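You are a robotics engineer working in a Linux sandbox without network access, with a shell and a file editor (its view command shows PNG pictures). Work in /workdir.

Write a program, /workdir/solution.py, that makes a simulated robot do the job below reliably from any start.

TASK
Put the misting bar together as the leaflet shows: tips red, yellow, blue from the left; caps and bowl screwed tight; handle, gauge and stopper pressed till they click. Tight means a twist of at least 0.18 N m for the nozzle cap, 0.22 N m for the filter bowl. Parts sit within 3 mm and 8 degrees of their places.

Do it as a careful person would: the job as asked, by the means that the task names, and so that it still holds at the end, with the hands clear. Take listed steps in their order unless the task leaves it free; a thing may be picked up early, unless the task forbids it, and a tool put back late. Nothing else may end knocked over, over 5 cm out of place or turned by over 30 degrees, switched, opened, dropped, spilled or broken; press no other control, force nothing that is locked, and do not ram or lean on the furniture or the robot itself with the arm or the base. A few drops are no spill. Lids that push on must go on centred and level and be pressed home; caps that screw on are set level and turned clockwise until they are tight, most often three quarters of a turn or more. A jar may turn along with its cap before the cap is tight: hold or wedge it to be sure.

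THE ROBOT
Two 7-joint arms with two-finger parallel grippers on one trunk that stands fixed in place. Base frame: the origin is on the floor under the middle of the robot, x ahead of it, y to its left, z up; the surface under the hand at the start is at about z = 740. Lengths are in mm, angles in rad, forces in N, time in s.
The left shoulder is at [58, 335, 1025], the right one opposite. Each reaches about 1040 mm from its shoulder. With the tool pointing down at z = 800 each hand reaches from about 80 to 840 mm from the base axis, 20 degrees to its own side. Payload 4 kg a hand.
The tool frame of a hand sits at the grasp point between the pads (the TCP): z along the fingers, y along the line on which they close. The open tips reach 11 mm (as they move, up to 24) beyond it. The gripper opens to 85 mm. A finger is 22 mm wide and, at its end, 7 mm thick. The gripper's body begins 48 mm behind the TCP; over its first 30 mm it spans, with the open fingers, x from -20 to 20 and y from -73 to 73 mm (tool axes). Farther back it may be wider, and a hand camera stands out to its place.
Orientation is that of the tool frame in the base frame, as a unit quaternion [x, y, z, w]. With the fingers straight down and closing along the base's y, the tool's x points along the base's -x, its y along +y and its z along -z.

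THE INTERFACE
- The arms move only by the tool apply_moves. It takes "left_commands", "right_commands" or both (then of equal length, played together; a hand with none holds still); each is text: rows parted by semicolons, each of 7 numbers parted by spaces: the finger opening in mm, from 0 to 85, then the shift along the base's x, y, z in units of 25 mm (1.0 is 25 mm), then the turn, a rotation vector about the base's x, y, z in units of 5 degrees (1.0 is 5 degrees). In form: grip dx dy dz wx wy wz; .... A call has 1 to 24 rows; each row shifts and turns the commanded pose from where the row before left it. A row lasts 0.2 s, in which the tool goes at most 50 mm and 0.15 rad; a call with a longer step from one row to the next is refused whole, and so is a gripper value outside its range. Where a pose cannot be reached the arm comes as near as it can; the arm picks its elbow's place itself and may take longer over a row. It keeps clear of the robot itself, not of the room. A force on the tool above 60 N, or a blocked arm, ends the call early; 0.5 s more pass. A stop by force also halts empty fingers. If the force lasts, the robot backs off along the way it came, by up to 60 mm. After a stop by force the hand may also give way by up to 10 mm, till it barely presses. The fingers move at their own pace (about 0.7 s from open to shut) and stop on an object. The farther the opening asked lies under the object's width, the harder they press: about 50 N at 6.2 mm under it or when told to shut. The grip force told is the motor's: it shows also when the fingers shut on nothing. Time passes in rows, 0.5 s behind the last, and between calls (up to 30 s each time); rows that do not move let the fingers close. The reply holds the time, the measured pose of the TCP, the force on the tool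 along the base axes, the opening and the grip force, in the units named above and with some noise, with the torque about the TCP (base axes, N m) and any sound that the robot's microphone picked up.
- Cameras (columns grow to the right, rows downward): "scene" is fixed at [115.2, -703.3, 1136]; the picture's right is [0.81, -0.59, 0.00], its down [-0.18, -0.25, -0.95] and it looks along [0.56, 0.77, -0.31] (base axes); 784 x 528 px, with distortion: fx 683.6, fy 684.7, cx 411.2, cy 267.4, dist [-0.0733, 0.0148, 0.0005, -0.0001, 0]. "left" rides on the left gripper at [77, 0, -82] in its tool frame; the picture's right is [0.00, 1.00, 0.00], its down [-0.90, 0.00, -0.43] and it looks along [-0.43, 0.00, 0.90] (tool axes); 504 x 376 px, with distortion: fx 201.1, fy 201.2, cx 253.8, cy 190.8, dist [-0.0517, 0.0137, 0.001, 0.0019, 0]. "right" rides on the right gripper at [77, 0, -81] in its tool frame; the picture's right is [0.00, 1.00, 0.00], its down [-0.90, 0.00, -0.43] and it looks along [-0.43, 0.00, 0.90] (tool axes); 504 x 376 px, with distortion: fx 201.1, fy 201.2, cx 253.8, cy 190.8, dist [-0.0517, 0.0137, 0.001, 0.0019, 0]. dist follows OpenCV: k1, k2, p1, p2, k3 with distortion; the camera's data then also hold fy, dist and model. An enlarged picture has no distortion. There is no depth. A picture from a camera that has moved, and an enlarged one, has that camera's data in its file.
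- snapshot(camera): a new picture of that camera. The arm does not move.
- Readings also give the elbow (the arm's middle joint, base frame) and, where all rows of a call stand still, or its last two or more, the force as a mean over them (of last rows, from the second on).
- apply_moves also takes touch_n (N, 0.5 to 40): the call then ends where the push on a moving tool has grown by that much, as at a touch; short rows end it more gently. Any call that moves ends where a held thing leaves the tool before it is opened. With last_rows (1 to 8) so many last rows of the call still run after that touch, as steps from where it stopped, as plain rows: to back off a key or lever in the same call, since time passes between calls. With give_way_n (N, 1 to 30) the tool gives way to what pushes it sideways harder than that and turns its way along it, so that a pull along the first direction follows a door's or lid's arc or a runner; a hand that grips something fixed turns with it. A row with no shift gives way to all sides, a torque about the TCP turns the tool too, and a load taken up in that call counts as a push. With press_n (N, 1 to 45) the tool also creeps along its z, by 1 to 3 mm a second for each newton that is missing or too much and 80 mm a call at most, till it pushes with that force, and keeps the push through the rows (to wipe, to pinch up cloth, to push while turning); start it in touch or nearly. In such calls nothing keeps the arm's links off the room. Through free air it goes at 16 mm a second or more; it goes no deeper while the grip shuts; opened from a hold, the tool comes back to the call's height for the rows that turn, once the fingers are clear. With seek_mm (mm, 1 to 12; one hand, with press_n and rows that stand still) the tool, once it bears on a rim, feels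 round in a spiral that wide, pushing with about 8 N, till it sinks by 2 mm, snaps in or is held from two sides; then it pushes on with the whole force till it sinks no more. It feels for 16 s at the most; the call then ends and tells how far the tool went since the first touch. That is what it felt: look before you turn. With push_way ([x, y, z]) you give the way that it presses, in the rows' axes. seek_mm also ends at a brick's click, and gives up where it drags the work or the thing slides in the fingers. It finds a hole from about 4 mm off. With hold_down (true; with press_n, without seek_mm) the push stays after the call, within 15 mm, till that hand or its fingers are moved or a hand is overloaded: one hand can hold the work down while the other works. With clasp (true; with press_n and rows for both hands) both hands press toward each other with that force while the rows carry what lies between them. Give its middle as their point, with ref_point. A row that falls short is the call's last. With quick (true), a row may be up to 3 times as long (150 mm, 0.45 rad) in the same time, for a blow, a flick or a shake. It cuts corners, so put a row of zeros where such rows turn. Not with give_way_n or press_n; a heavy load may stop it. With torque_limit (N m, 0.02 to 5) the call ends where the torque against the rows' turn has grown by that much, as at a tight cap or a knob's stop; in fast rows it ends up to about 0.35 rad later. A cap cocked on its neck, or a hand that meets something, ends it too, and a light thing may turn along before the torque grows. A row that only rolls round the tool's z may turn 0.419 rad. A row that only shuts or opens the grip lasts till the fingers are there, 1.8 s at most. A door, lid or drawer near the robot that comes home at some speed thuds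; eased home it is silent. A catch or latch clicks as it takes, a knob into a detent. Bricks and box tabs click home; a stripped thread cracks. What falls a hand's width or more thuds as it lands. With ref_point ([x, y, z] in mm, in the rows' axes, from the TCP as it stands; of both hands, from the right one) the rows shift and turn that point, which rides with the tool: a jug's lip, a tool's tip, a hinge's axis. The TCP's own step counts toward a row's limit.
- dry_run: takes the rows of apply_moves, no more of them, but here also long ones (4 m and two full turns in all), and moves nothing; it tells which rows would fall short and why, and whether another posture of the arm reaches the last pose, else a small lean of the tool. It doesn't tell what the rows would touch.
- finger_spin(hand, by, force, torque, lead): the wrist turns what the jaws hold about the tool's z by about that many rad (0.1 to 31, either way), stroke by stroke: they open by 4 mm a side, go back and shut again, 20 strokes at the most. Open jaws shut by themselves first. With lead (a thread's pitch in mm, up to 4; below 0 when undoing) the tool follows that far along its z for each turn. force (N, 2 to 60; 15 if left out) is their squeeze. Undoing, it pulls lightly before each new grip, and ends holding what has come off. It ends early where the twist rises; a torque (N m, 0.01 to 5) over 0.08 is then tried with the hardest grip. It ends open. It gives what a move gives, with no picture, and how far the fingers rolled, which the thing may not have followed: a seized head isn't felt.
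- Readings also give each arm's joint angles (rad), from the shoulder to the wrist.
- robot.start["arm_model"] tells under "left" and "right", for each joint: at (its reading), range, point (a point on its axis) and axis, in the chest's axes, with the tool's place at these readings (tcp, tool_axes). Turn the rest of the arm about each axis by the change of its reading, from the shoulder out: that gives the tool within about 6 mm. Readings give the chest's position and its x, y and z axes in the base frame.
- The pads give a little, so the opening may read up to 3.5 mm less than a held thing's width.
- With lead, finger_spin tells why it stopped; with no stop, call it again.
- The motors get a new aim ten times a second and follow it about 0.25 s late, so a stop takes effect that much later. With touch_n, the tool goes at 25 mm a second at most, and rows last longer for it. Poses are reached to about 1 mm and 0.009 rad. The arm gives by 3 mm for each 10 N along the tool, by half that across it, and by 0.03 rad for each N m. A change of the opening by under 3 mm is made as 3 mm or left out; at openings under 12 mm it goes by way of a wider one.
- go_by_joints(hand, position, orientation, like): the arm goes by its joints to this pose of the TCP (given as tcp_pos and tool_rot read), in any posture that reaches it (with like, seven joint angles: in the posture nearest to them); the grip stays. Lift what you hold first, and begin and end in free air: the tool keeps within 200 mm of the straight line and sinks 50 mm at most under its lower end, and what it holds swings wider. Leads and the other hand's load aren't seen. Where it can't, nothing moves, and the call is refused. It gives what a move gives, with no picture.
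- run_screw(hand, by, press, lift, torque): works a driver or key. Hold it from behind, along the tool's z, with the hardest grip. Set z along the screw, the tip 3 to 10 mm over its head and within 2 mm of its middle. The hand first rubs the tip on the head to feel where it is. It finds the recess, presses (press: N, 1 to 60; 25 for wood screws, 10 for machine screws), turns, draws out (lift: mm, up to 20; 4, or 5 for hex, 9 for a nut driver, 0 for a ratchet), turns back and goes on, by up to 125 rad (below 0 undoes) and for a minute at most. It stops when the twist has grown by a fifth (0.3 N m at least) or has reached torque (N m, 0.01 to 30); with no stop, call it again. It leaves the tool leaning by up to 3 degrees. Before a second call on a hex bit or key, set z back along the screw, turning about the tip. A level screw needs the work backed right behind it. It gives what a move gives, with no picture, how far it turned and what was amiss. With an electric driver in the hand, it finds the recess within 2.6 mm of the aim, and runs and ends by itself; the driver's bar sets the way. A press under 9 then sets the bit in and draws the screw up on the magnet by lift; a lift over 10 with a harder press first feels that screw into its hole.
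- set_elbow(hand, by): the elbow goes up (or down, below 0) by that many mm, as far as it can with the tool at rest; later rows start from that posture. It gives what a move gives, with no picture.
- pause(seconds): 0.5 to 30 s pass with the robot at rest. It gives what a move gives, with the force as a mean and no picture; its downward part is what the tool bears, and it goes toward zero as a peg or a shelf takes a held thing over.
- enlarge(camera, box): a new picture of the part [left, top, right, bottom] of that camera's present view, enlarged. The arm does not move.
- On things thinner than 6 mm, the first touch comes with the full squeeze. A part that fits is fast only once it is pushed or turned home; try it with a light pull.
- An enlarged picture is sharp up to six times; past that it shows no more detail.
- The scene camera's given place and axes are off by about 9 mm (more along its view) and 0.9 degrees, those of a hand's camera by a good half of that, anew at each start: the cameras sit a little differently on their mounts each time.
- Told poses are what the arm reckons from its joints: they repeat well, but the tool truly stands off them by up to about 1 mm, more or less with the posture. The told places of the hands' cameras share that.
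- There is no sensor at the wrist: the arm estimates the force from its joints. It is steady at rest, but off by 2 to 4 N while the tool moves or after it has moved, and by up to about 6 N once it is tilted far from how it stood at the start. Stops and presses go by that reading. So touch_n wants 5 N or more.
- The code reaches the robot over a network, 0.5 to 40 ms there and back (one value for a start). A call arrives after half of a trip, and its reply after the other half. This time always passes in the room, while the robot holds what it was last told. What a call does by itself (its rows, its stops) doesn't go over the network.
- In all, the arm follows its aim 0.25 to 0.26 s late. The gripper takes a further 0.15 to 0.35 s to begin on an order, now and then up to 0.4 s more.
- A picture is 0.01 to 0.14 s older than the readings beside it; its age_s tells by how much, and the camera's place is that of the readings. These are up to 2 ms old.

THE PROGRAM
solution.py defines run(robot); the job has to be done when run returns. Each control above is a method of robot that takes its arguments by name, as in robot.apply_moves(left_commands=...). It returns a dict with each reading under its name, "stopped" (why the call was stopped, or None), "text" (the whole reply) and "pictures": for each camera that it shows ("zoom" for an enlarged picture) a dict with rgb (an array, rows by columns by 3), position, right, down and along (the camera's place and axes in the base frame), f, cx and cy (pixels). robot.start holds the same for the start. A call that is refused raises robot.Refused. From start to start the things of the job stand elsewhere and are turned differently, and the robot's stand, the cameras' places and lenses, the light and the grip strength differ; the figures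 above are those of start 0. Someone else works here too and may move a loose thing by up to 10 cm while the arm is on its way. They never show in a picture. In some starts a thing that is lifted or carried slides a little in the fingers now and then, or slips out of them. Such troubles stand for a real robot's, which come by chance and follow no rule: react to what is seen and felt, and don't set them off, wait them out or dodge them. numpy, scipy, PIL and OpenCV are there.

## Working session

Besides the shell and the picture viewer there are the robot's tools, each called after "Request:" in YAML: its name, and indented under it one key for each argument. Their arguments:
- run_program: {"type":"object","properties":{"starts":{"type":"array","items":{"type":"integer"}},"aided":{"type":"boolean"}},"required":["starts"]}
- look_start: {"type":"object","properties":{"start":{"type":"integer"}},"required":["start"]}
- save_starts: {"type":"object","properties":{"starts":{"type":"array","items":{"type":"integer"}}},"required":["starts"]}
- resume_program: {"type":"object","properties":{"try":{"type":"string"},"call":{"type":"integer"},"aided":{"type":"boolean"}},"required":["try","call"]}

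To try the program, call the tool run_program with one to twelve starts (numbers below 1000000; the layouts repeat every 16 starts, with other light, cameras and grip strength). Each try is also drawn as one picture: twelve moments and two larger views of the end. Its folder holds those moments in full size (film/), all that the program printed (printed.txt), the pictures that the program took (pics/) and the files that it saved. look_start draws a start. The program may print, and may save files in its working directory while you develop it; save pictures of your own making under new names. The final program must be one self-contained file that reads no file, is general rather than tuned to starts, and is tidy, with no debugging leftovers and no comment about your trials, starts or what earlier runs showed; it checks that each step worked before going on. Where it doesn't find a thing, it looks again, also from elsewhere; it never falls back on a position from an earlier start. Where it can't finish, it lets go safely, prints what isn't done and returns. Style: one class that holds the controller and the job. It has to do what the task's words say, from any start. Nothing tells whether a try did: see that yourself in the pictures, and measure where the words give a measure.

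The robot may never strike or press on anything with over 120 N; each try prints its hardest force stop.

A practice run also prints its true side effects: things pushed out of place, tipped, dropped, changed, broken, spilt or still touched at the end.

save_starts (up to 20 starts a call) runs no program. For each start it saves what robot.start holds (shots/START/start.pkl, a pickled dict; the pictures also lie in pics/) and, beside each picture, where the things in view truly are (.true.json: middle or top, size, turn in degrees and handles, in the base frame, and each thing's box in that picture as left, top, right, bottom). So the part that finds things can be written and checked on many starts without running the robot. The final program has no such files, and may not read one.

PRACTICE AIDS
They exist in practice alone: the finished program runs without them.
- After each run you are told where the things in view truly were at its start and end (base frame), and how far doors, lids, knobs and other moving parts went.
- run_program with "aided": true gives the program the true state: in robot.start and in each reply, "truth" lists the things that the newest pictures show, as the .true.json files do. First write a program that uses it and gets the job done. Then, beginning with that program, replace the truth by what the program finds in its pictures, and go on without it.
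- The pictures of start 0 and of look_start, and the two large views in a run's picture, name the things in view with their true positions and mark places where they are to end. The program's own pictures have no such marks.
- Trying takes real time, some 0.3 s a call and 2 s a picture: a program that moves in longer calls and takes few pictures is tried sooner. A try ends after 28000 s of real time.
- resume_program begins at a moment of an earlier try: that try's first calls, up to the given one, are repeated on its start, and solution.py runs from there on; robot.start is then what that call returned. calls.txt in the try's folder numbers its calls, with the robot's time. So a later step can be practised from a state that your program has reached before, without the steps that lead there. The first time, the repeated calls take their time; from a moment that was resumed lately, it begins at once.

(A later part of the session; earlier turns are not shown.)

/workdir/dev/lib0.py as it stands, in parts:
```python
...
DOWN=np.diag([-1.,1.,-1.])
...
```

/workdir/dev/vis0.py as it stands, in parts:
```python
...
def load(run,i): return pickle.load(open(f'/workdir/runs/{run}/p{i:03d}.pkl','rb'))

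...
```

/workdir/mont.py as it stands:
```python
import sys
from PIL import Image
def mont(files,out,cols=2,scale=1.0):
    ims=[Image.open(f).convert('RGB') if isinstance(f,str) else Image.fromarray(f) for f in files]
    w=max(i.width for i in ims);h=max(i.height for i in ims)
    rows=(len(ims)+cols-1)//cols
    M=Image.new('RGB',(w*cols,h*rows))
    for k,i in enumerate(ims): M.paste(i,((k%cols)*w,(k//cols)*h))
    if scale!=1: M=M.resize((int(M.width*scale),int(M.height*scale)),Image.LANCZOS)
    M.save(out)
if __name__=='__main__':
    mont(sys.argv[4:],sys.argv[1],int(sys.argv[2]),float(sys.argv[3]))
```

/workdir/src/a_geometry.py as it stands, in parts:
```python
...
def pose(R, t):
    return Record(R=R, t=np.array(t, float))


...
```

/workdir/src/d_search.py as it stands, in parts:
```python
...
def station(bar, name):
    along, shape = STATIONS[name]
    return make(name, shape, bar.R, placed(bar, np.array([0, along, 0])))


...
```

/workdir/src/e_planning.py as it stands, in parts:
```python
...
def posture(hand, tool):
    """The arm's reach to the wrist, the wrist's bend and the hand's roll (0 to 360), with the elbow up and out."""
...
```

```bash
cd /workdir && python3 - <<'E'
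import pickle
st=pickle.load(open('shots/0/start.pkl','rb'))
print(st.keys()); print(st['arm_model']['left']); print(st['text'][:600])
E
cat runs/012_start352/printed.txt | cut -c1-260 | tail -40
```

```text
dict_keys(['stopped', 'text', 'time', 'left_tcp_pos', 'left_tool_rot', 'left_contact_force', 'left_ft_torque', 'left_opening', 'left_grip_force', 'left_joint angles', 'left_elbow', 'right_tcp_pos', 'right_tool_rot', 'right_contact_force', 'right_ft_torque', 'right_opening', 'right_grip_force', 'right_joint angles', 'right_elbow', 'chest position', 'chest axes', 'pictures', 'arm_model'])
{'at': [-0.45745, 0.37018, -1.19695, 1.45526, 0.34366, 1.54671, 2.41798], 'range': [[-3.05433, 3.05433], [-2.19911, 2.19911], [-3.05433, 3.05433], [0.03491, 2.53073], [-3.05433, 3.05433], [-2.04204, 2.04204], [-3.05433, 3.05433]], 'point': [[60.0, 330.0, -128.4], [57.6, 334.8, 0.0], [123.1, 374.1, 196.1], [187.4, 403.2, 394.4], [339.7, 260.7, 391.6], [418.9, 190.5, 389.1], [418.9, 190.3, 221.7]], 'axis': [[0.0, 0.0, -1.0], [-0.4416, 0.8972, 0.0], [0.3246, 0.1597, 0.9323], [0.6174, 0.7109, -0.3368], [0.7492, -0.6619, -0.0237], [0.6621, 0.7494, 0.0001], [0.0004, -0.0002, -1.0]], 'slides': [False, False, False, False, False, False, False], 'tcp': [418.9, 190.3, 79.6], 'tool_axes': [[-1.0, 0.0001, -0.0004], [0.0001, 1.0, -0.0002], [0.0004, -0.0002, -1.0]]}
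time: 0.0
left_tcp_pos: [418.9, 190.3, 1104.3]
left_tool_rot: [0.0, 1.0, 0.0, 0.0]
left_contact_force: [0.0, 0.0, 0.0]
left_ft_torque: [0.0, 0.0, 0.0]
left_opening: 85.1
left_grip_force: 0.0
left_joint angles: [-0.457, 0.37, -1.197, 1.456, 0.344, 1.546, 2.417]
left_elbow: [186.9, 403.1, 1418.9]
right_tcp_pos: [489.5, -234.8, 1031.7]
right_tool_rot: [0.001, 1.0, 0.0, 0.0]
right_contact_force: [0.0, 0.0, 0.0]
right_ft_torque: [0.0, 0.0, 0.0]
right_opening: 85.1
right_grip_force: 0.1
right_joint angles: [-0.457, 0.552, -1.112, 1.478, 0.494, 1.417, 2.47]
right_elbow: [248.9, -433.1, 1386.0]
chest 
```

```bash
cd /workdir && for r in 009_start16 009_start48; do echo "## $r"; grep -E "roll|fine|hard|rest|down|truth" runs/$r/printed.txt | sed -E "s/'name': //; s/\| \[\] real.*//; s/the call was stopped[^|]*//" | cut -c1-210 | tail -52; done
```

```text
## 009_start16
## 009_start48
```

```bash
cd /workdir && ls runs/009_start16 | head -5; wc runs/0*_start16/printed.txt runs/0*_start48/printed.txt; for r in 008_start16 008_start48; do echo "## $r"; grep -E "roll|fine|hard|rest|down|truth" runs/$r/printed.txt | sed -E "s/'name': //; s/\| \[\] real.*//; s/the call was stopped[^|]*//" | cut -c1-200 | tail -44; done
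```

```text
calls.txt
film
film.png
log.txt
p000.pkl
   96  2430 12957 runs/007_start16/printed.txt
  128  3270 17940 runs/008_start16/printed.txt
    0     0     0 runs/009_start16/printed.txt
   41   857  4688 runs/007_start48/printed.txt
  162  4003 21889 runs/008_start48/printed.txt
    0     0     0 runs/009_start48/printed.txt
  427 10560 57474 total
## 008_start16
    roll t 52.2 pos [594.0, -83.3, 836.0] F [-5.5, 1.0, 3.8] T [-0.05, -0.28, 0.07] open 32.0 16.8 | stop: None | ["right joints allow a turn about the tool's z of: [1.571, -5.76]"] real 41.8
    truth {'nozzle cap', 'centre': [594.0, -84.0, 815.0], 'yaw': -98.0, 'tilt': 0, 'foot_top_z': [802.0, 827.0]}
    roll t 69.1 pos [593.8, -84.4, 831.7] F [-3.9, 0.5, 3.9] T [0.07, -0.18, 0.08] open 32.0 17.0 | stop: None | ["right joints allow a turn about the tool's z of: [1.396, -5.76]"] real 31.8
    truth {'nozzle cap', 'centre': [594.0, -84.0, 813.0], 'yaw': -26.0, 'tilt': 0, 'foot_top_z': [801.0, 826.0]}
    roll t 87.5 pos [593.6, -84.2, 829.1] F [-3.5, -0.8, 3.4] T [0.66, -0.24, 0.11] open 32.0 16.6 | stop: None | ["right joints allow a turn about the tool's z of: [1.396, -5.934]"] real 44.3
    truth {'nozzle cap', 'centre': [594.0, -84.0, 812.0], 'yaw': 46.0, 'tilt': 0, 'foot_top_z': [799.0, 824.0]}
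    roll t 103.5 pos [595.0, -85.7, 826.8] F [1.3, -0.5, 1.2] T [0.21, 0.19, 0.0] open 32.8 19.0 | stop: stopped in row 21 (right hand): the torque grew by the amount asked; the commanded pose is now 
    truth {'nozzle cap', 'centre': [594.0, -84.0, 810.0], 'yaw': 177.0, 'tilt': 0, 'foot_top_z': [798.0, 823.0]}
    rest t 104.6 pos [595.0, -85.7, 826.8] F [2.1, -0.7, 0.7] T [0.16, 0.21, 0.02] open 32.8 19.5 | stop: None | ["right joints allow a turn about the tool's z of: [2.443, -4.887]"] real 4.3
    rest t 109.0 pos [594.6, -84.6, 826.5] F [-1.3, -1.2, -2.0] T [0.25, -0.18, -0.06] open 46.7 0.0 | stop: None | ["right joints allow a turn about the tool's z of: [4.014, -3.316]"] real 1.7
    truth {'nozzle cap', 'centre': [594.0, -84.0, 810.0], 'yaw': 177.0, 'tilt': 0, 'foot_top_z': [798.0, 823.0]}
    fine t 111.3 pos [593.5, -84.6, 826.7] F [-4.2, -0.3, 0.0] T [0.06, -0.16, -0.1] open 33.3 19.6 | stop: None | ["right joints allow a turn about the tool's z of: [3.84, -3.316]"] real 5.1
    truth {'nozzle cap', 'centre': [594.0, -84.0, 810.0], 'yaw': 177.0, 'tilt': 0, 'foot_top_z': [798.0, 823.0]}
    fine t 112.6 pos [593.6, -84.4, 826.6] F [-5.1, 0.5, 1.0] T [0.09, -0.07, -0.17] open 32.8 19.2 | stop: None | ["right joints allow a turn about the tool's z of: [3.84, -3.491]"] real 4.8
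    truth {'nozzle cap', 'centre': [594.0, -84.0, 810.0], 'yaw': 177.0, 'tilt': 0, 'foot_top_z': [798.0, 823.0]}
    fine t 113.8 pos [594.0, -84.2, 826.7] F [-2.4, 0.0, 0.2] T [0.32, 0.04, -0.03] open 32.0 17.2 | stop: None | ["right joints allow a turn about the tool's z of: [3.84, -3.491]"] real 5.3
    truth {'nozzle cap', 'centre': [594.0, -84.0, 810.0], 'yaw': 177.0, 'tilt': 0, 'foot_top_z': [798.0, 823.0]}
    fine t 115.1 pos [593.4, -84.6, 826.7] F [-4.1, 0.0, 0.6] T [0.31, 0.13, 0.27] open 32.0 17.5 | stop: None | ["right joints allow a turn about the tool's z of: [3.665, -3.665]"] real 5.4
    truth {'nozzle cap', 'centre': [594.0, -84.0, 810.0], 'yaw': 176.0, 'tilt': 0, 'foot_top_z': [798.0, 823.0]}
    fine t 116.3 pos [593.9, -84.2, 826.6] F [-2.1, 1.5, 0.2] T [0.18, -0.01, 0.02] open 32.8 18.9 | stop: None | ["right joints allow a turn about the tool's z of: [3.665, -3.665]"] real 5.2
    truth {'nozzle cap', 'centre': [594.0, -84.0, 810.0], 'yaw': 175.0, 'tilt': 0, 'foot_top_z': [798.0, 823.0]}
    fine t 117.6 pos [593.5, -84.4, 826.5] F [-2.8, -0.2, 0.8] T [0.39, 0.15, 0.23] open 32.8 19.7 | stop: None | ["right joints allow a turn about the tool's z of: [3.491, -3.665]"] real 4.6
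    truth {'nozzle cap', 'centre': [594.0, -84.0, 810.0], 'yaw': 174.0, 'tilt': 0, 'foot_top_z': [798.0, 823.0]}
    hard t 118.9 pos [594.4, -84.2, 826.7] F [-2.3, 2.7, 2.5] T [0.25, -0.05, 0.33] open 33.3 43.7 | stop: None | ["right joints allow a turn about the tool's z of: [3.491, -3.84]"] real 4.6
    truth {'nozzle cap', 'centre': [594.0, -84.0, 810.0], 'yaw': 173.0, 'tilt': 0, 'foot_top_z': [798.0, 823.0]}
    hard t 120.1 pos [594.6, -84.2, 826.7] F [-1.2, 1.8, 1.9] T [0.47, -0.01, 0.46] open 33.6 43.9 | stop: None | ["right joints allow a turn about the tool's z of: [3.316, -4.014]"] real 4.4
    truth {'nozzle cap', 'centre': [594.0, -84.0, 810.0], 'yaw': 171.0, 'tilt': 0, 'foot_top_z': [798.0, 823.0]}
    hard t 121.4 pos [593.5, -84.3, 826.7] F [-1.4, 2.7, 2.5] T [0.17, 0.04, 0.45] open 33.6 43.9 | stop: None | ["right joints allow a turn about the tool's z of: [3.316, -4.014]"] real 4.4
    truth {'nozzle cap', 'centre': [594.0, -84.0, 810.0], 'yaw': 170.0, 'tilt': 0, 'foot_top_z': [798.0, 823.0]}
    hard t 122.6 pos [593.9, -84.3, 826.7] F [-2.5, 1.6, 1.6] T [0.35, -0.1, 0.27] open 33.3 42.3 | stop: None | ["right joints allow a turn about the tool's z of: [3.142, -4.189]"] real 4.5
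    truth {'nozzle cap', 'centre': [594.0, -84.0, 810.0], 'yaw': 170.0, 'tilt': 0, 'foot_top_z': [798.0, 823.0]}
    hard t 123.9 pos [594.6, -84.6, 826.8] F [-3.7, 1.9, 1.0] T [0.3, -0.28, 0.24] open 32.3 39.1 | stop: None | ["right joints allow a turn about the tool's z of: [2.967, -4.189]"] real 4.7
    truth {'nozzle cap', 'centre': [594.0, -84.0, 810.0], 'yaw': 170.0, 'tilt': 0, 'foot_top_z': [798.0, 823.0]}
    hard t 125.1 pos [594.2, -84.6, 826.9] F [-4.2, 1.9, 1.3] T [0.25, -0.49, 0.39] open 32.0 38.4 | stop: None | ["right joints allow a turn about the tool's z of: [2.967, -4.363]"] real 5.2
    truth {'nozzle cap', 'centre': [594.0, -84.0, 810.0], 'yaw': 168.0, 'tilt': 0, 'foot_top_z': [798.0, 823.0]}
    hard t 126.4 pos [594.5, -84.7, 826.8] F [-1.9, 1.7, 2.9] T [0.06, 0.03, 0.34] open 32.3 39.6 | stop: None | ["right joints allow a turn about the tool's z of: [2.793, -4.538]"] real 5.4
    truth {'nozzle cap', 'centre': [594.0, -84.0, 810.0], 'yaw': 164.0, 'tilt': 0, 'foot_top_z': [798.0, 823.0]}
    hard t 127.6 pos [595.2, -85.2, 826.8] F [-1.6, -1.1, 2.2] T [0.54, -0.33, 0.51] open 32.8 41.1 | stop: None | ["right joints allow a turn about the tool's z of: [2.793, -4.538]"] real 4.9
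    truth {'nozzle cap', 'centre': [594.0, -84.0, 810.0], 'yaw': 162.0, 'tilt': 0, 'foot_top_z': [798.0, 823.0]}
    hard t 128.9 pos [595.2, -85.4, 826.7] F [-1.4, -0.9, 1.2] T [-0.07, 0.05, 0.4] open 33.3 43.3 | stop: None | ["right joints allow a turn about the tool's z of: [2.618, -4.712]"] real 5.4
    truth {'nozzle cap', 'centre': [594.0, -84.0, 810.0], 'yaw': 161.0, 'tilt': 0, 'foot_top_z': [798.0, 823.0]}
    hard t 130.2 pos [594.7, -85.3, 826.6] F [-1.1, -2.2, 0.2] T [0.43, -0.37, 0.4] open 33.6 43.6 | stop: None | ["right joints allow a turn about the tool's z of: [2.443, -4.712]"] real 4.7
    truth {'nozzle cap', 'centre': [594.0, -84.0, 810.0], 'yaw': 160.0, 'tilt': 0, 'foot_top_z': [798.0, 823.0]}
    truth {'nozzle cap', 'centre': [594.0, -84.0, 810.0], 'yaw': 160.0, 'tilt': 0, 'foot_top_z': [798.0, 823.0]}
## 008_start48
    truth {'filter bowl', 'centre': [582.0, 281.0, 844.0], 'yaw': -150.0, 'tilt': 0, 'foot_top_z': [806.0, 882.0]}
    roll t 99.1 pos [581.3, 280.5, 876.5] F [-1.9, -2.5, 3.1] T [0.23, 0.04, 0.04] open 46.2 18.4 | stop: None | ["left joints allow a turn about the tool's z of: [0.873, -6.283]"] real 34.2
    truth {'filter bowl', 'centre': [582.0, 281.0, 842.0], 'yaw': -78.0, 'tilt': 0, 'foot_top_z': [804.0, 880.0]}
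    roll t 114.3 pos [581.8, 280.3, 873.8] F [-2.4, -1.2, 5.0] T [0.03, 0.13, -0.02] open 46.9 21.4 | stop: None | ["left joints allow a turn about the tool's z of: [0.873, -6.283]"] real 25.0
    truth {'filter bowl', 'centre': [582.0, 281.0, 840.0], 'yaw': -6.0, 'tilt': 0, 'foot_top_z': [802.0, 878.0]}
    roll t 130.0 pos [581.2, 280.4, 870.7] F [-3.9, -1.9, 5.4] T [0.15, 0.02, 0.02] open 46.9 22.5 | stop: None | ["left joints allow a turn about the tool's z of: [0.873, -6.283]"] real 26.9
    truth {'filter bowl', 'centre': [582.0, 281.0, 839.0], 'yaw': 66.0, 'tilt': 0, 'foot_top_z': [801.0, 877.0]}
    roll t 144.2 pos [582.0, 278.7, 868.1] F [0.4, 0.4, 0.6] T [0.0, 0.22, -0.14] open 46.9 22.3 | stop: stopped in row 19 (left hand): the torque grew by the amount asked; the commanded pose is now t
    truth {'filter bowl', 'centre': [582.0, 281.0, 838.0], 'yaw': -145.0, 'tilt': 0, 'foot_top_z': [800.0, 876.0]}
    rest t 145.2 pos [581.9, 278.7, 868.1] F [0.9, 0.4, 0.0] T [-0.01, 0.22, -0.16] open 46.9 22.1 | stop: None | ["left joints allow a turn about the tool's z of: [2.094, -5.585]"] real 2.4
    rest t 149.5 pos [581.8, 278.7, 867.8] F [0.7, 0.1, 0.2] T [0.06, 0.11, -0.01] open 59.8 0.0 | stop: None | ["left joints allow a turn about the tool's z of: [3.665, -4.014]"] real 1.8
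    truth {'filter bowl', 'centre': [582.0, 281.0, 838.0], 'yaw': -145.0, 'tilt': 0, 'foot_top_z': [800.0, 876.0]}
    fine t 152.1 pos [581.3, 280.2, 868.1] F [-3.2, 2.0, 1.8] T [0.27, 0.05, 0.21] open 45.9 17.6 | stop: None | ["left joints allow a turn about the tool's z of: [3.665, -4.014]"] real 3.1
    truth {'filter bowl', 'centre': [582.0, 281.0, 838.0], 'yaw': -145.0, 'tilt': 0, 'foot_top_z': [800.0, 876.0]}
    fine t 153.3 pos [581.0, 280.5, 868.1] F [-3.3, 2.6, 1.2] T [0.29, 0.04, 0.24] open 45.9 17.2 | stop: None | ["left joints allow a turn about the tool's z of: [3.665, -4.189]"] real 3.7
    truth {'filter bowl', 'centre': [582.0, 281.0, 838.0], 'yaw': -148.0, 'tilt': 0, 'foot_top_z': [800.0, 876.0]}
    fine t 154.5 pos [581.4, 280.4, 868.1] F [-2.3, 2.6, 2.3] T [0.2, 0.09, 0.4] open 45.9 17.1 | stop: None | ["left joints allow a turn about the tool's z of: [3.491, -4.189]"] real 4.0
    truth {'filter bowl', 'centre': [582.0, 281.0, 838.0], 'yaw': -150.0, 'tilt': 0, 'foot_top_z': [800.0, 876.0]}
    fine t 155.7 pos [581.8, 280.3, 868.0] F [-1.0, 1.3, 0.0] T [0.19, -0.12, 0.55] open 46.2 18.2 | stop: None | ["left joints allow a turn about the tool's z of: [3.491, -4.189]"] real 3.3
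    truth {'filter bowl', 'centre': [582.0, 281.0, 838.0], 'yaw': -150.0, 'tilt': 0, 'foot_top_z': [800.0, 876.0]}
    fine t 156.9 pos [580.6, 281.1, 868.0] F [-2.1, 4.7, 1.9] T [0.05, 0.02, 0.46] open 46.9 19.3 | stop: None | ["left joints allow a turn about the tool's z of: [3.316, -4.363]"] real 3.5
    truth {'filter bowl', 'centre': [582.0, 281.0, 838.0], 'yaw': -150.0, 'tilt': 0, 'foot_top_z': [800.0, 876.0]}
    fine t 158.1 pos [582.1, 280.4, 868.1] F [-1.1, 2.5, 1.6] T [0.12, 0.0, 0.36] open 46.9 19.8 | stop: None | ["left joints allow a turn about the tool's z of: [3.316, -4.363]"] real 3.5
    truth {'filter bowl', 'centre': [582.0, 281.0, 838.0], 'yaw': -150.0, 'tilt': 0, 'foot_top_z': [800.0, 876.0]}
    hard t 159.3 pos [581.9, 280.6, 868.1] F [-1.8, 3.0, 0.4] T [0.11, -0.16, 0.44] open 46.9 35.8 | stop: None | ["left joints allow a turn about the tool's z of: [3.142, -4.538]"] real 3.5
    truth {'filter bowl', 'centre': [582.0, 281.0, 838.0], 'yaw': -150.0, 'tilt': 0, 'foot_top_z': [800.0, 876.0]}
    hard t 160.6 pos [582.4, 280.2, 868.2] F [-0.9, 2.5, 1.2] T [0.22, -0.07, 0.49] open 45.9 33.5 | stop: None | ["left joints allow a turn about the tool's z of: [3.142, -4.538]"] real 3.8
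    truth {'filter bowl', 'centre': [582.0, 281.0, 838.0], 'yaw': -150.0, 'tilt': 0, 'foot_top_z': [800.0, 876.0]}
    hard t 161.8 pos [581.7, 280.9, 868.3] F [-1.8, 4.7, 0.9] T [0.0, 0.07, 1.09] open 46.2 34.0 | stop: None | ["left joints allow a turn about the tool's z of: [2.967, -4.712]"] real 4.4
    truth {'filter bowl', 'centre': [582.0, 281.0, 838.0], 'yaw': -150.0, 'tilt': 0, 'foot_top_z': [800.0, 876.0]}
    hard t 163.0 pos [582.9, 279.1, 868.2] F [1.7, 2.2, -0.5] T [-0.09, -0.04, 0.77] open 46.9 36.6 | stop: None | ["left joints allow a turn about the tool's z of: [2.967, -4.887]"] real 3.5
    truth {'filter bowl', 'centre': [582.0, 281.0, 838.0], 'yaw': -150.0, 'tilt': 0, 'foot_top_z': [800.0, 876.0]}
    hard t 164.2 pos [582.0, 280.8, 868.5] F [-0.5, 3.5, 0.5] T [0.1, -0.05, 0.65] open 46.9 36.7 | stop: None | ["left joints allow a turn about the tool's z of: [2.793, -4.887]"] real 3.6
    truth {'filter bowl', 'centre': [582.0, 281.0, 838.0], 'yaw': -150.0, 'tilt': 0, 'foot_top_z': [800.0, 876.0]}
    hard t 165.4 pos [582.9, 278.9, 868.5] F [1.5, 0.2, 1.1] T [0.02, -0.11, 0.31] open 46.2 34.6 | stop: None | ["left joints allow a turn about the tool's z of: [2.618, -5.061]"] real 4.0
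    truth {'filter bowl', 'centre': [582.0, 281.0, 838.0], 'yaw': -150.0, 'tilt': 0, 'foot_top_z': [800.0, 876.0]}
    hard t 166.6 pos [582.2, 280.5, 868.4] F [-0.6, 2.6, 2.2] T [0.03, -0.1, 1.21] open 45.9 33.9 | stop: None | ["left joints allow a turn about the tool's z of: [2.618, -5.061]"] real 3.5
    truth {'filter bowl', 'centre': [582.0, 281.0, 838.0], 'yaw': -150.0, 'tilt': 0, 'foot_top_z': [800.0, 876.0]}
    hard t 167.8 pos [582.4, 278.4, 868.4] F [2.5, -1.7, 1.6] T [0.24, -0.06, 0.85] open 46.9 36.5 | stop: None | ["left joints allow a turn about the tool's z of: [2.443, -5.236]"] real 3.5
    truth {'filter bowl', 'centre': [582.0, 281.0, 838.0], 'yaw': -150.0, 'tilt': 0, 'foot_top_z': [800.0, 876.0]}
    hard t 169.0 pos [582.4, 280.4, 868.3] F [0.5, 2.6, 2.2] T [0.07, -0.01, 0.83] open 46.9 36.7 | stop: None | ["left joints allow a turn about the tool's z of: [2.443, -5.411]"] real 3.5
    truth {'filter bowl', 'centre': [582.0, 281.0, 838.0], 'yaw': -150.0, 'tilt': 0, 'foot_top_z': [800.0, 876.0]}
    hard t 170.2 pos [582.4, 278.3, 868.6] F [-1.5, -2.1, 0.6] T [0.04, -0.13, 0.52] open 46.2 35.0 | stop: None | ["left joints allow a turn about the tool's z of: [2.269, -5.411]"] real 3.6
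    truth {'filter bowl', 'centre': [582.0, 281.0, 838.0], 'yaw': -150.0, 'tilt': 0, 'foot_top_z': [800.0, 876.0]}
```

```bash
cd /workdir && python3 - <<'E'
import json,numpy as np
for s in range(16):
    th={}
    for c in ['scene','left','right']:
        d=json.load(open(f'shots/{s}/pics/000_{c}.true.json'))
        for t in d['things']: th[t['name']]=t
    if s==0: print(list(th), [k for k in d])
    for n,t in th.items():
        if 'bar' in n or 'manifold' in n or 'board' in n: print(s,n,t['centre'],t['yaw'],t['size'])
E
python3 - <<'E'
import pickle,sys
exec(open('/workdir/dev/off.py').read())
for run,(bar,M) in pickle.load(open('/workdir/v/cal.pkl','rb')).items():
    print(run,bar.t,[int(min(posture(h,pose(DOWN,station(bar,n).t+z*UP))[0] for h in HANDS)) for n,z in (('drain',125),('nozzle 3',130),('nozzle 2',130),('nozzle 1',130),('gauge',150),('valve',140),('filter',180))])
E
grep -h RES runs/012_start*/log.txt | grep -E "over|open|away|after" | cut -c1-110 | awk '{print $3,$4,$5,$(NF-3),$(NF-2),$(NF-1),$NF}' | paste - - - - - - | cut -c1-300; ls runs/012_start352/pics | head -5
```

```text
['nozzle strainer', 'red spray tip', 'yellow spray tip', 'blue spray tip', 'sealing ring', 'filter cartridge', 'nozzle cap', 'filter bowl', 'valve handle', 'pressure gauge', 'drain stopper', 'green spray tip'] ['time_s', 'things']
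008_start113 [ 719.05 -262.28  740.  ] [681, 678, 680, 691, 700, 656, 628]
008_start114 [ 542.38 -363.45  740.  ] [507, 519, 541, 572, 615, 652, 657]
008_start115 [ 613.48 -222.13  740.  ] [586, 603, 631, 666, 650, 624, 617]
008_start116 [ 537.74 -203.15  740.  ] [519, 538, 569, 599, 568, 538, 531]
009_start117 [ 631.91 -208.87  740.  ] [606, 615, 632, 658, 621, 585, 568]
009_start118 [ 647.94 -253.25  740.  ] [614, 619, 632, 654, 658, 620, 600]
009_start119 [ 618.81 -331.79  740.  ] [580, 579, 585, 601, 630, 637, 609]
009_start120 [ 554.34 -242.6   740.  ] [526, 546, 577, 616, 622, 595, 589]
009_start121 [706.27 -99.77 740.  ] [705, 716, 705, 661, 630, 600, 590]
009_start122 [635.42  -3.99 740.  ] [682, 650, 610, 576, 558, 540, 547]
over 0.0/32.9 z804.0 706,384 y-93 t0 f774	over 0.0/32.8 z851.1 706,387 y-103 t21 f762	open 12.7/0.1 z851.4 706,387 y-103 t21 f762	away 12.7/0.0 z902.1 706,387 y-103 t21 f762	after 42.8/0.1 z859.7 706,387 y-103 t21 f762	after 42.8/0.0 z859.6 706,387 y-103 t21 f762
over 0.0/21.4 z804.8 706,384 y-93 t0 f774	over 0.0/30.7 z837.0 697,384 y-93 t22 f764	open 12.8/0.0 z837.4 697,384 y-93 t22 f764	away 12.8/0.1 z887.7 697,384 y-93 t22 f764	after 42.8/0.0 z860.4 697,384 y-93 t22 f764	after 42.8/0.2 z860.1 697,384 y-93 t22 f764
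over 0.0/30.3 z805.1 706,384 y-93 t0 f774	over 5.6/35.7 z842.0 604,306 y-101 t20 f805	open 12.8/0.0 z840.6 645,303 y-58 t152 f736	away 12.8/0.0 z848.6 645,303 y-58 t152 f736	after 42.8/0.0 z860.4 645,303 y-58 t152 f736	after 42.8/0.1 z860.2 645,303 y-58 t152 f736
over 0.0/36.8 z804.7 706,384 y-93 t0 f774	over 0.0/34.8 z843.6 706,383 y-109 t20 f762	open 12.9/0.0 z844.7 706,383 y-109 t20 f762	away 12.9/0.0 z892.0 706,383 y-109 t20 f762	after 42.9/0.0 z860.6 706,383 y-109 t20 f762	after 42.9/0.1 z860.7 706,383 y-109 t20 f762
over 0.0/31.7 z804.1 706,384 y-93 t0 f774	over 7.7/39.1 z844.4 582,282 y-92 t22 f805	open 13.2/0.0 z844.6 582,280 y-90 t0 f796	away 13.2/0.2 z895.1 582,280 y-90 t0 f796	after 43.1/0.1 z859.9 582,280 y-90 t0 f796	after 43.1/0.0 z858.6 582,280 y-90 t0 f796
over 0.0/29.1 z805.1 706,384 y-93 t0 f774	over 7.7/40.7 z851.1 582,281 y-95 t8 f821	open 13.3/0.0 z851.1 582,281 y-91 t0 f796	away 13.3/0.0 z901.8 582,281 y-91 t0 f796	after 43.2/0.1 z860.8 582,281 y-91 t0 f796	after 43.2/0.1 z860.4 582,281 y-91 t0 f796
000_left.json
000_left.png
000_right.json
000_right.png
000_scene.json
```

```bash
cd /workdir && for r in runs/012_start*; do echo $r; grep -h RES $r/log.txt | head -10 | cut -c1-100; done; ls runs/012_start352/pics | tail -5; cat runs/012_start352/pics/$(ls runs/012_start352/pics | tail -2 | head -1) | head -c 900
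```

```text
runs/012_start352
RES 0 over 0.0/32.9 z804.0 F[-1.0, -0.3, 1.2] 706,384 y-93 t0 f774
RES 2 pressed 0.0/32.1 z795.0 F[-0.6, -0.9, 1.8] 703,384 y-93 t23 f764
RES 4 up 0.0/32.5 z835.3 F[-0.4, -0.3, 2.1] 703,384 y-93 t23 f764
RES 6 at 16.8/0.1 z803.1 F[-2.3, -1.3, 8.5] 702,384 y-93 t22 f764
RES 8 shut 0.0/31.0 z801.1 F[-0.9, -1.2, 6.2] 707,386 y-96 t0 f776
RES 10 lift 0.0/32.9 z807.9 F[-0.1, -0.4, -0.3] 706,386 y-98 t21 f762
RES 12 held 0.0/32.9 z889.1 F[0.8, -0.6, 1.1] 706,387 y-103 t21 f762
RES 14 over 0.0/32.8 z851.1 F[0.4, 0.5, 1.7] 706,387 y-103 t21 f762
RES 16 open 12.7/0.1 z851.4 F[0.5, 0.5, 1.6] 706,387 y-103 t21 f762
RES 18 away 12.7/0.0 z902.1 F[-0.8, 0.2, 1.3] 706,387 y-103 t21 f762
runs/012_start368
RES 0 over 0.0/21.4 z804.8 F[0.9, -0.6, 0.3] 706,384 y-93 t0 f774
RES 2 pressed 0.0/21.3 z795.4 F[0.5, -1.7, 0.0] 705,384 y-92 t9 f770
RES 4 up 0.0/21.2 z834.9 F[-0.3, -1.9, 0.4] 705,384 y-92 t9 f770
RES 6 at 16.8/0.1 z800.7 F[1.4, -0.2, 1.3] 705,384 y-92 t9 f770
RES 8 shut 7.2/38.1 z801.0 F[1.7, -0.1, 2.6] 701,384 y-93 t12 f768
RES 10 lift 0.0/30.0 z807.2 F[0.3, -0.5, 1.2] 696,384 y-93 t21 f764
RES 12 held 0.0/30.1 z817.9 F[0.3, -0.7, 1.0] 697,384 y-93 t22 f764
RES 14 over 0.0/30.7 z837.0 F[0.0, -1.7, 0.8] 697,384 y-93 t22 f764
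RES 16 open 12.8/0.0 z837.4 F[-0.2, -1.6, 0.8] 697,384 y-93 t22 f764
RES 18 away 12.8/0.1 z887.7 F[-0.1, -0.7, 0.3] 697,384 y-93 t22 f764
runs/012_start384
RES 0 over 0.0/30.3 z805.1 F[-1.0, -2.8, -0.6] 706,384 y-93 t0 f774
RES 2 pressed 0.0/30.5 z794.6 F[-0.8, -3.0, -0.3] 703,383 y-92 t23 f763
RES 4 up 0.0/30.5 z835.1 F[-0.4, -2.0, -0.4] 703,383 y-92 t23 f763
RES 6 at 16.8/0.1 z803.0 F[0.7, -2.2, -1.3] 703,383 y-92 t23 f763
RES 8 shut 6.8/36.7 z804.1 F[2.2, -1.9, 0.4] 703,384 y-93 t25 f763
RES 10 lift 6.8/37.4 z804.1 F[2.4, -2.0, 0.6] 703,384 y-93 t26 f763
RES 12 held 6.8/37.3 z834.5 F[-0.4, -1.7, -1.7] 702,384 y-93 t29 f791
RES 14 over 5.6/35.7 z842.0 F[0.9, -1.4, 2.3] 604,306 y-101 t20 f805
RES 16 open 12.8/0.0 z840.6 F[0.4, -1.4, 0.3] 645,303 y-58 t152 f736
RES 18 away 12.8/0.0 z848.6 F[-0.7, -1.7, 0.1] 645,303 y-58 t152 f736
runs/012_start400
RES 0 over 0.0/36.8 z804.7 F[-0.5, -0.9, -0.6] 706,384 y-93 t0 f774
RES 2 pressed 0.0/36.7 z796.2 F[-0.3, 0.9, -0.8] 702,384 y-94 t22 f763
RES 4 up 0.0/36.8 z836.1 F[-1.2, 0.3, -1.7] 702,384 y-95 t22 f763
RES 6 at 16.8/0.1 z803.2 F[-3.3, 0.0, 8.5] 702,384 y-102 t21 f762
RES 8 shut 0.0/36.1 z801.6 F[-1.5, 0.9, 6.1] 706,385 y-109 t0 f776
RES 10 lift 0.0/35.0 z809.1 F[0.7, -0.7, -2.5] 706,383 y-109 t20 f762
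RES 12 held 0.0/34.1 z890.3 F[-1.6, -1.4, -0.5] 706,383 y-109 t20 f762
RES 14 over 0.0/34.8 z843.6 F[0.9, -1.7, -2.2] 706,383 y-109 t20 f762
RES 16 open 12.9/0.0 z844.7 F[0.0, -1.3, -0.8] 706,383 y-109 t20 f762
RES 18 away 12.9/0.0 z892.0 F[-1.1, -0.1, -2.9] 706,383 y-109 t20 f762
runs/012_start416
RES 0 over 0.0/31.7 z804.1 F[0.5, 0.7, -0.8] 706,384 y-93 t0 f774
RES 2 pressed 0.0/31.2 z795.2 F[0.9, 1.5, -0.6] 702,384 y-89 t22 f763
RES 4 up 0.0/31.8 z834.8 F[-0.1, 1.1, 0.5] 702,384 y-89 t22 f763
RES 6 at 16.7/0.0 z802.6 F[2.2, 0.7, 0.3] 702,384 y-89 t22 f763
RES 8 shut 7.7/38.9 z802.6 F[2.0, 0.8, 0.1] 702,385 y-92 t22 f763
RES 10 lift 7.7/39.2 z818.2 F[2.6, 1.7, -0.1] 703,386 y-93 t22 f779
RES 12 held 7.7/38.9 z890.1 F[1.5, 2.4, -0.7] 703,385 y-92 t22 f851
RES 14 over 7.7/39.1 z844.4 F[1.3, 2.1, 0.0] 582,282 y-92 t22 f805
RES 16 open 13.2/0.0 z844.6 F[1.4, 1.9, 0.3] 582,280 y-90 t0 f796
RES 18 away 13.2/0.2 z895.1 F[-0.2, 0.7, -1.4] 582,280 y-90 t0 f796
runs/012_start432
RES 0 over 0.0/29.1 z805.1 F[1.5, 1.8, 0.8] 706,384 y-93 t0 f774
RES 2 pressed 0.0/29.0 z795.9 F[0.2, 1.0, 2.1] 704,384 y-92 t22 f764
RES 4 up 0.0/28.9 z835.7 F[1.2, -0.1, 0.6] 701,384 y-93 t22 f764
RES 6 at 17.2/0.7 z802.1 F[-2.8, 1.3, 10.8] 702,384 y-92 t22 f764
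RES 8 shut 7.7/41.2 z801.1 F[-2.6, 0.2, 9.3] 703,385 y-96 t18 f765
RES 10 lift 7.7/40.6 z809.7 F[1.0, 0.9, -0.2] 701,384 y-96 t18 f773
RES 12 held 7.7/41.5 z890.3 F[1.2, 0.9, 0.0] 702,385 y-96 t18 f854
RES 14 over 7.7/40.7 z851.1 F[-0.8, 0.7, 1.7] 582,281 y-95 t8 f821
RES 16 open 13.3/0.0 z851.1 F[-0.8, 0.7, 1.6] 582,281 y-91 t0 f796
RES 18 away 13.3/0.0 z901.8 F[0.2, 0.6, -0.6] 582,281 y-91 t0 f796
063_zoom.png
066_zoom.json
066_zoom.png
067_zoom.json
067_zoom.png
{"position": [661.2, 276.8, 941.1], "right": [-0.0521, -0.9986, -0.0055], "down": [-0.9019, 0.0447, 0.4295], "along": [-0.4286, 0.0274, -0.903], "f": 705.1, "cx": 251.9, "cy": 127.0, "age_s": 0.038}
```

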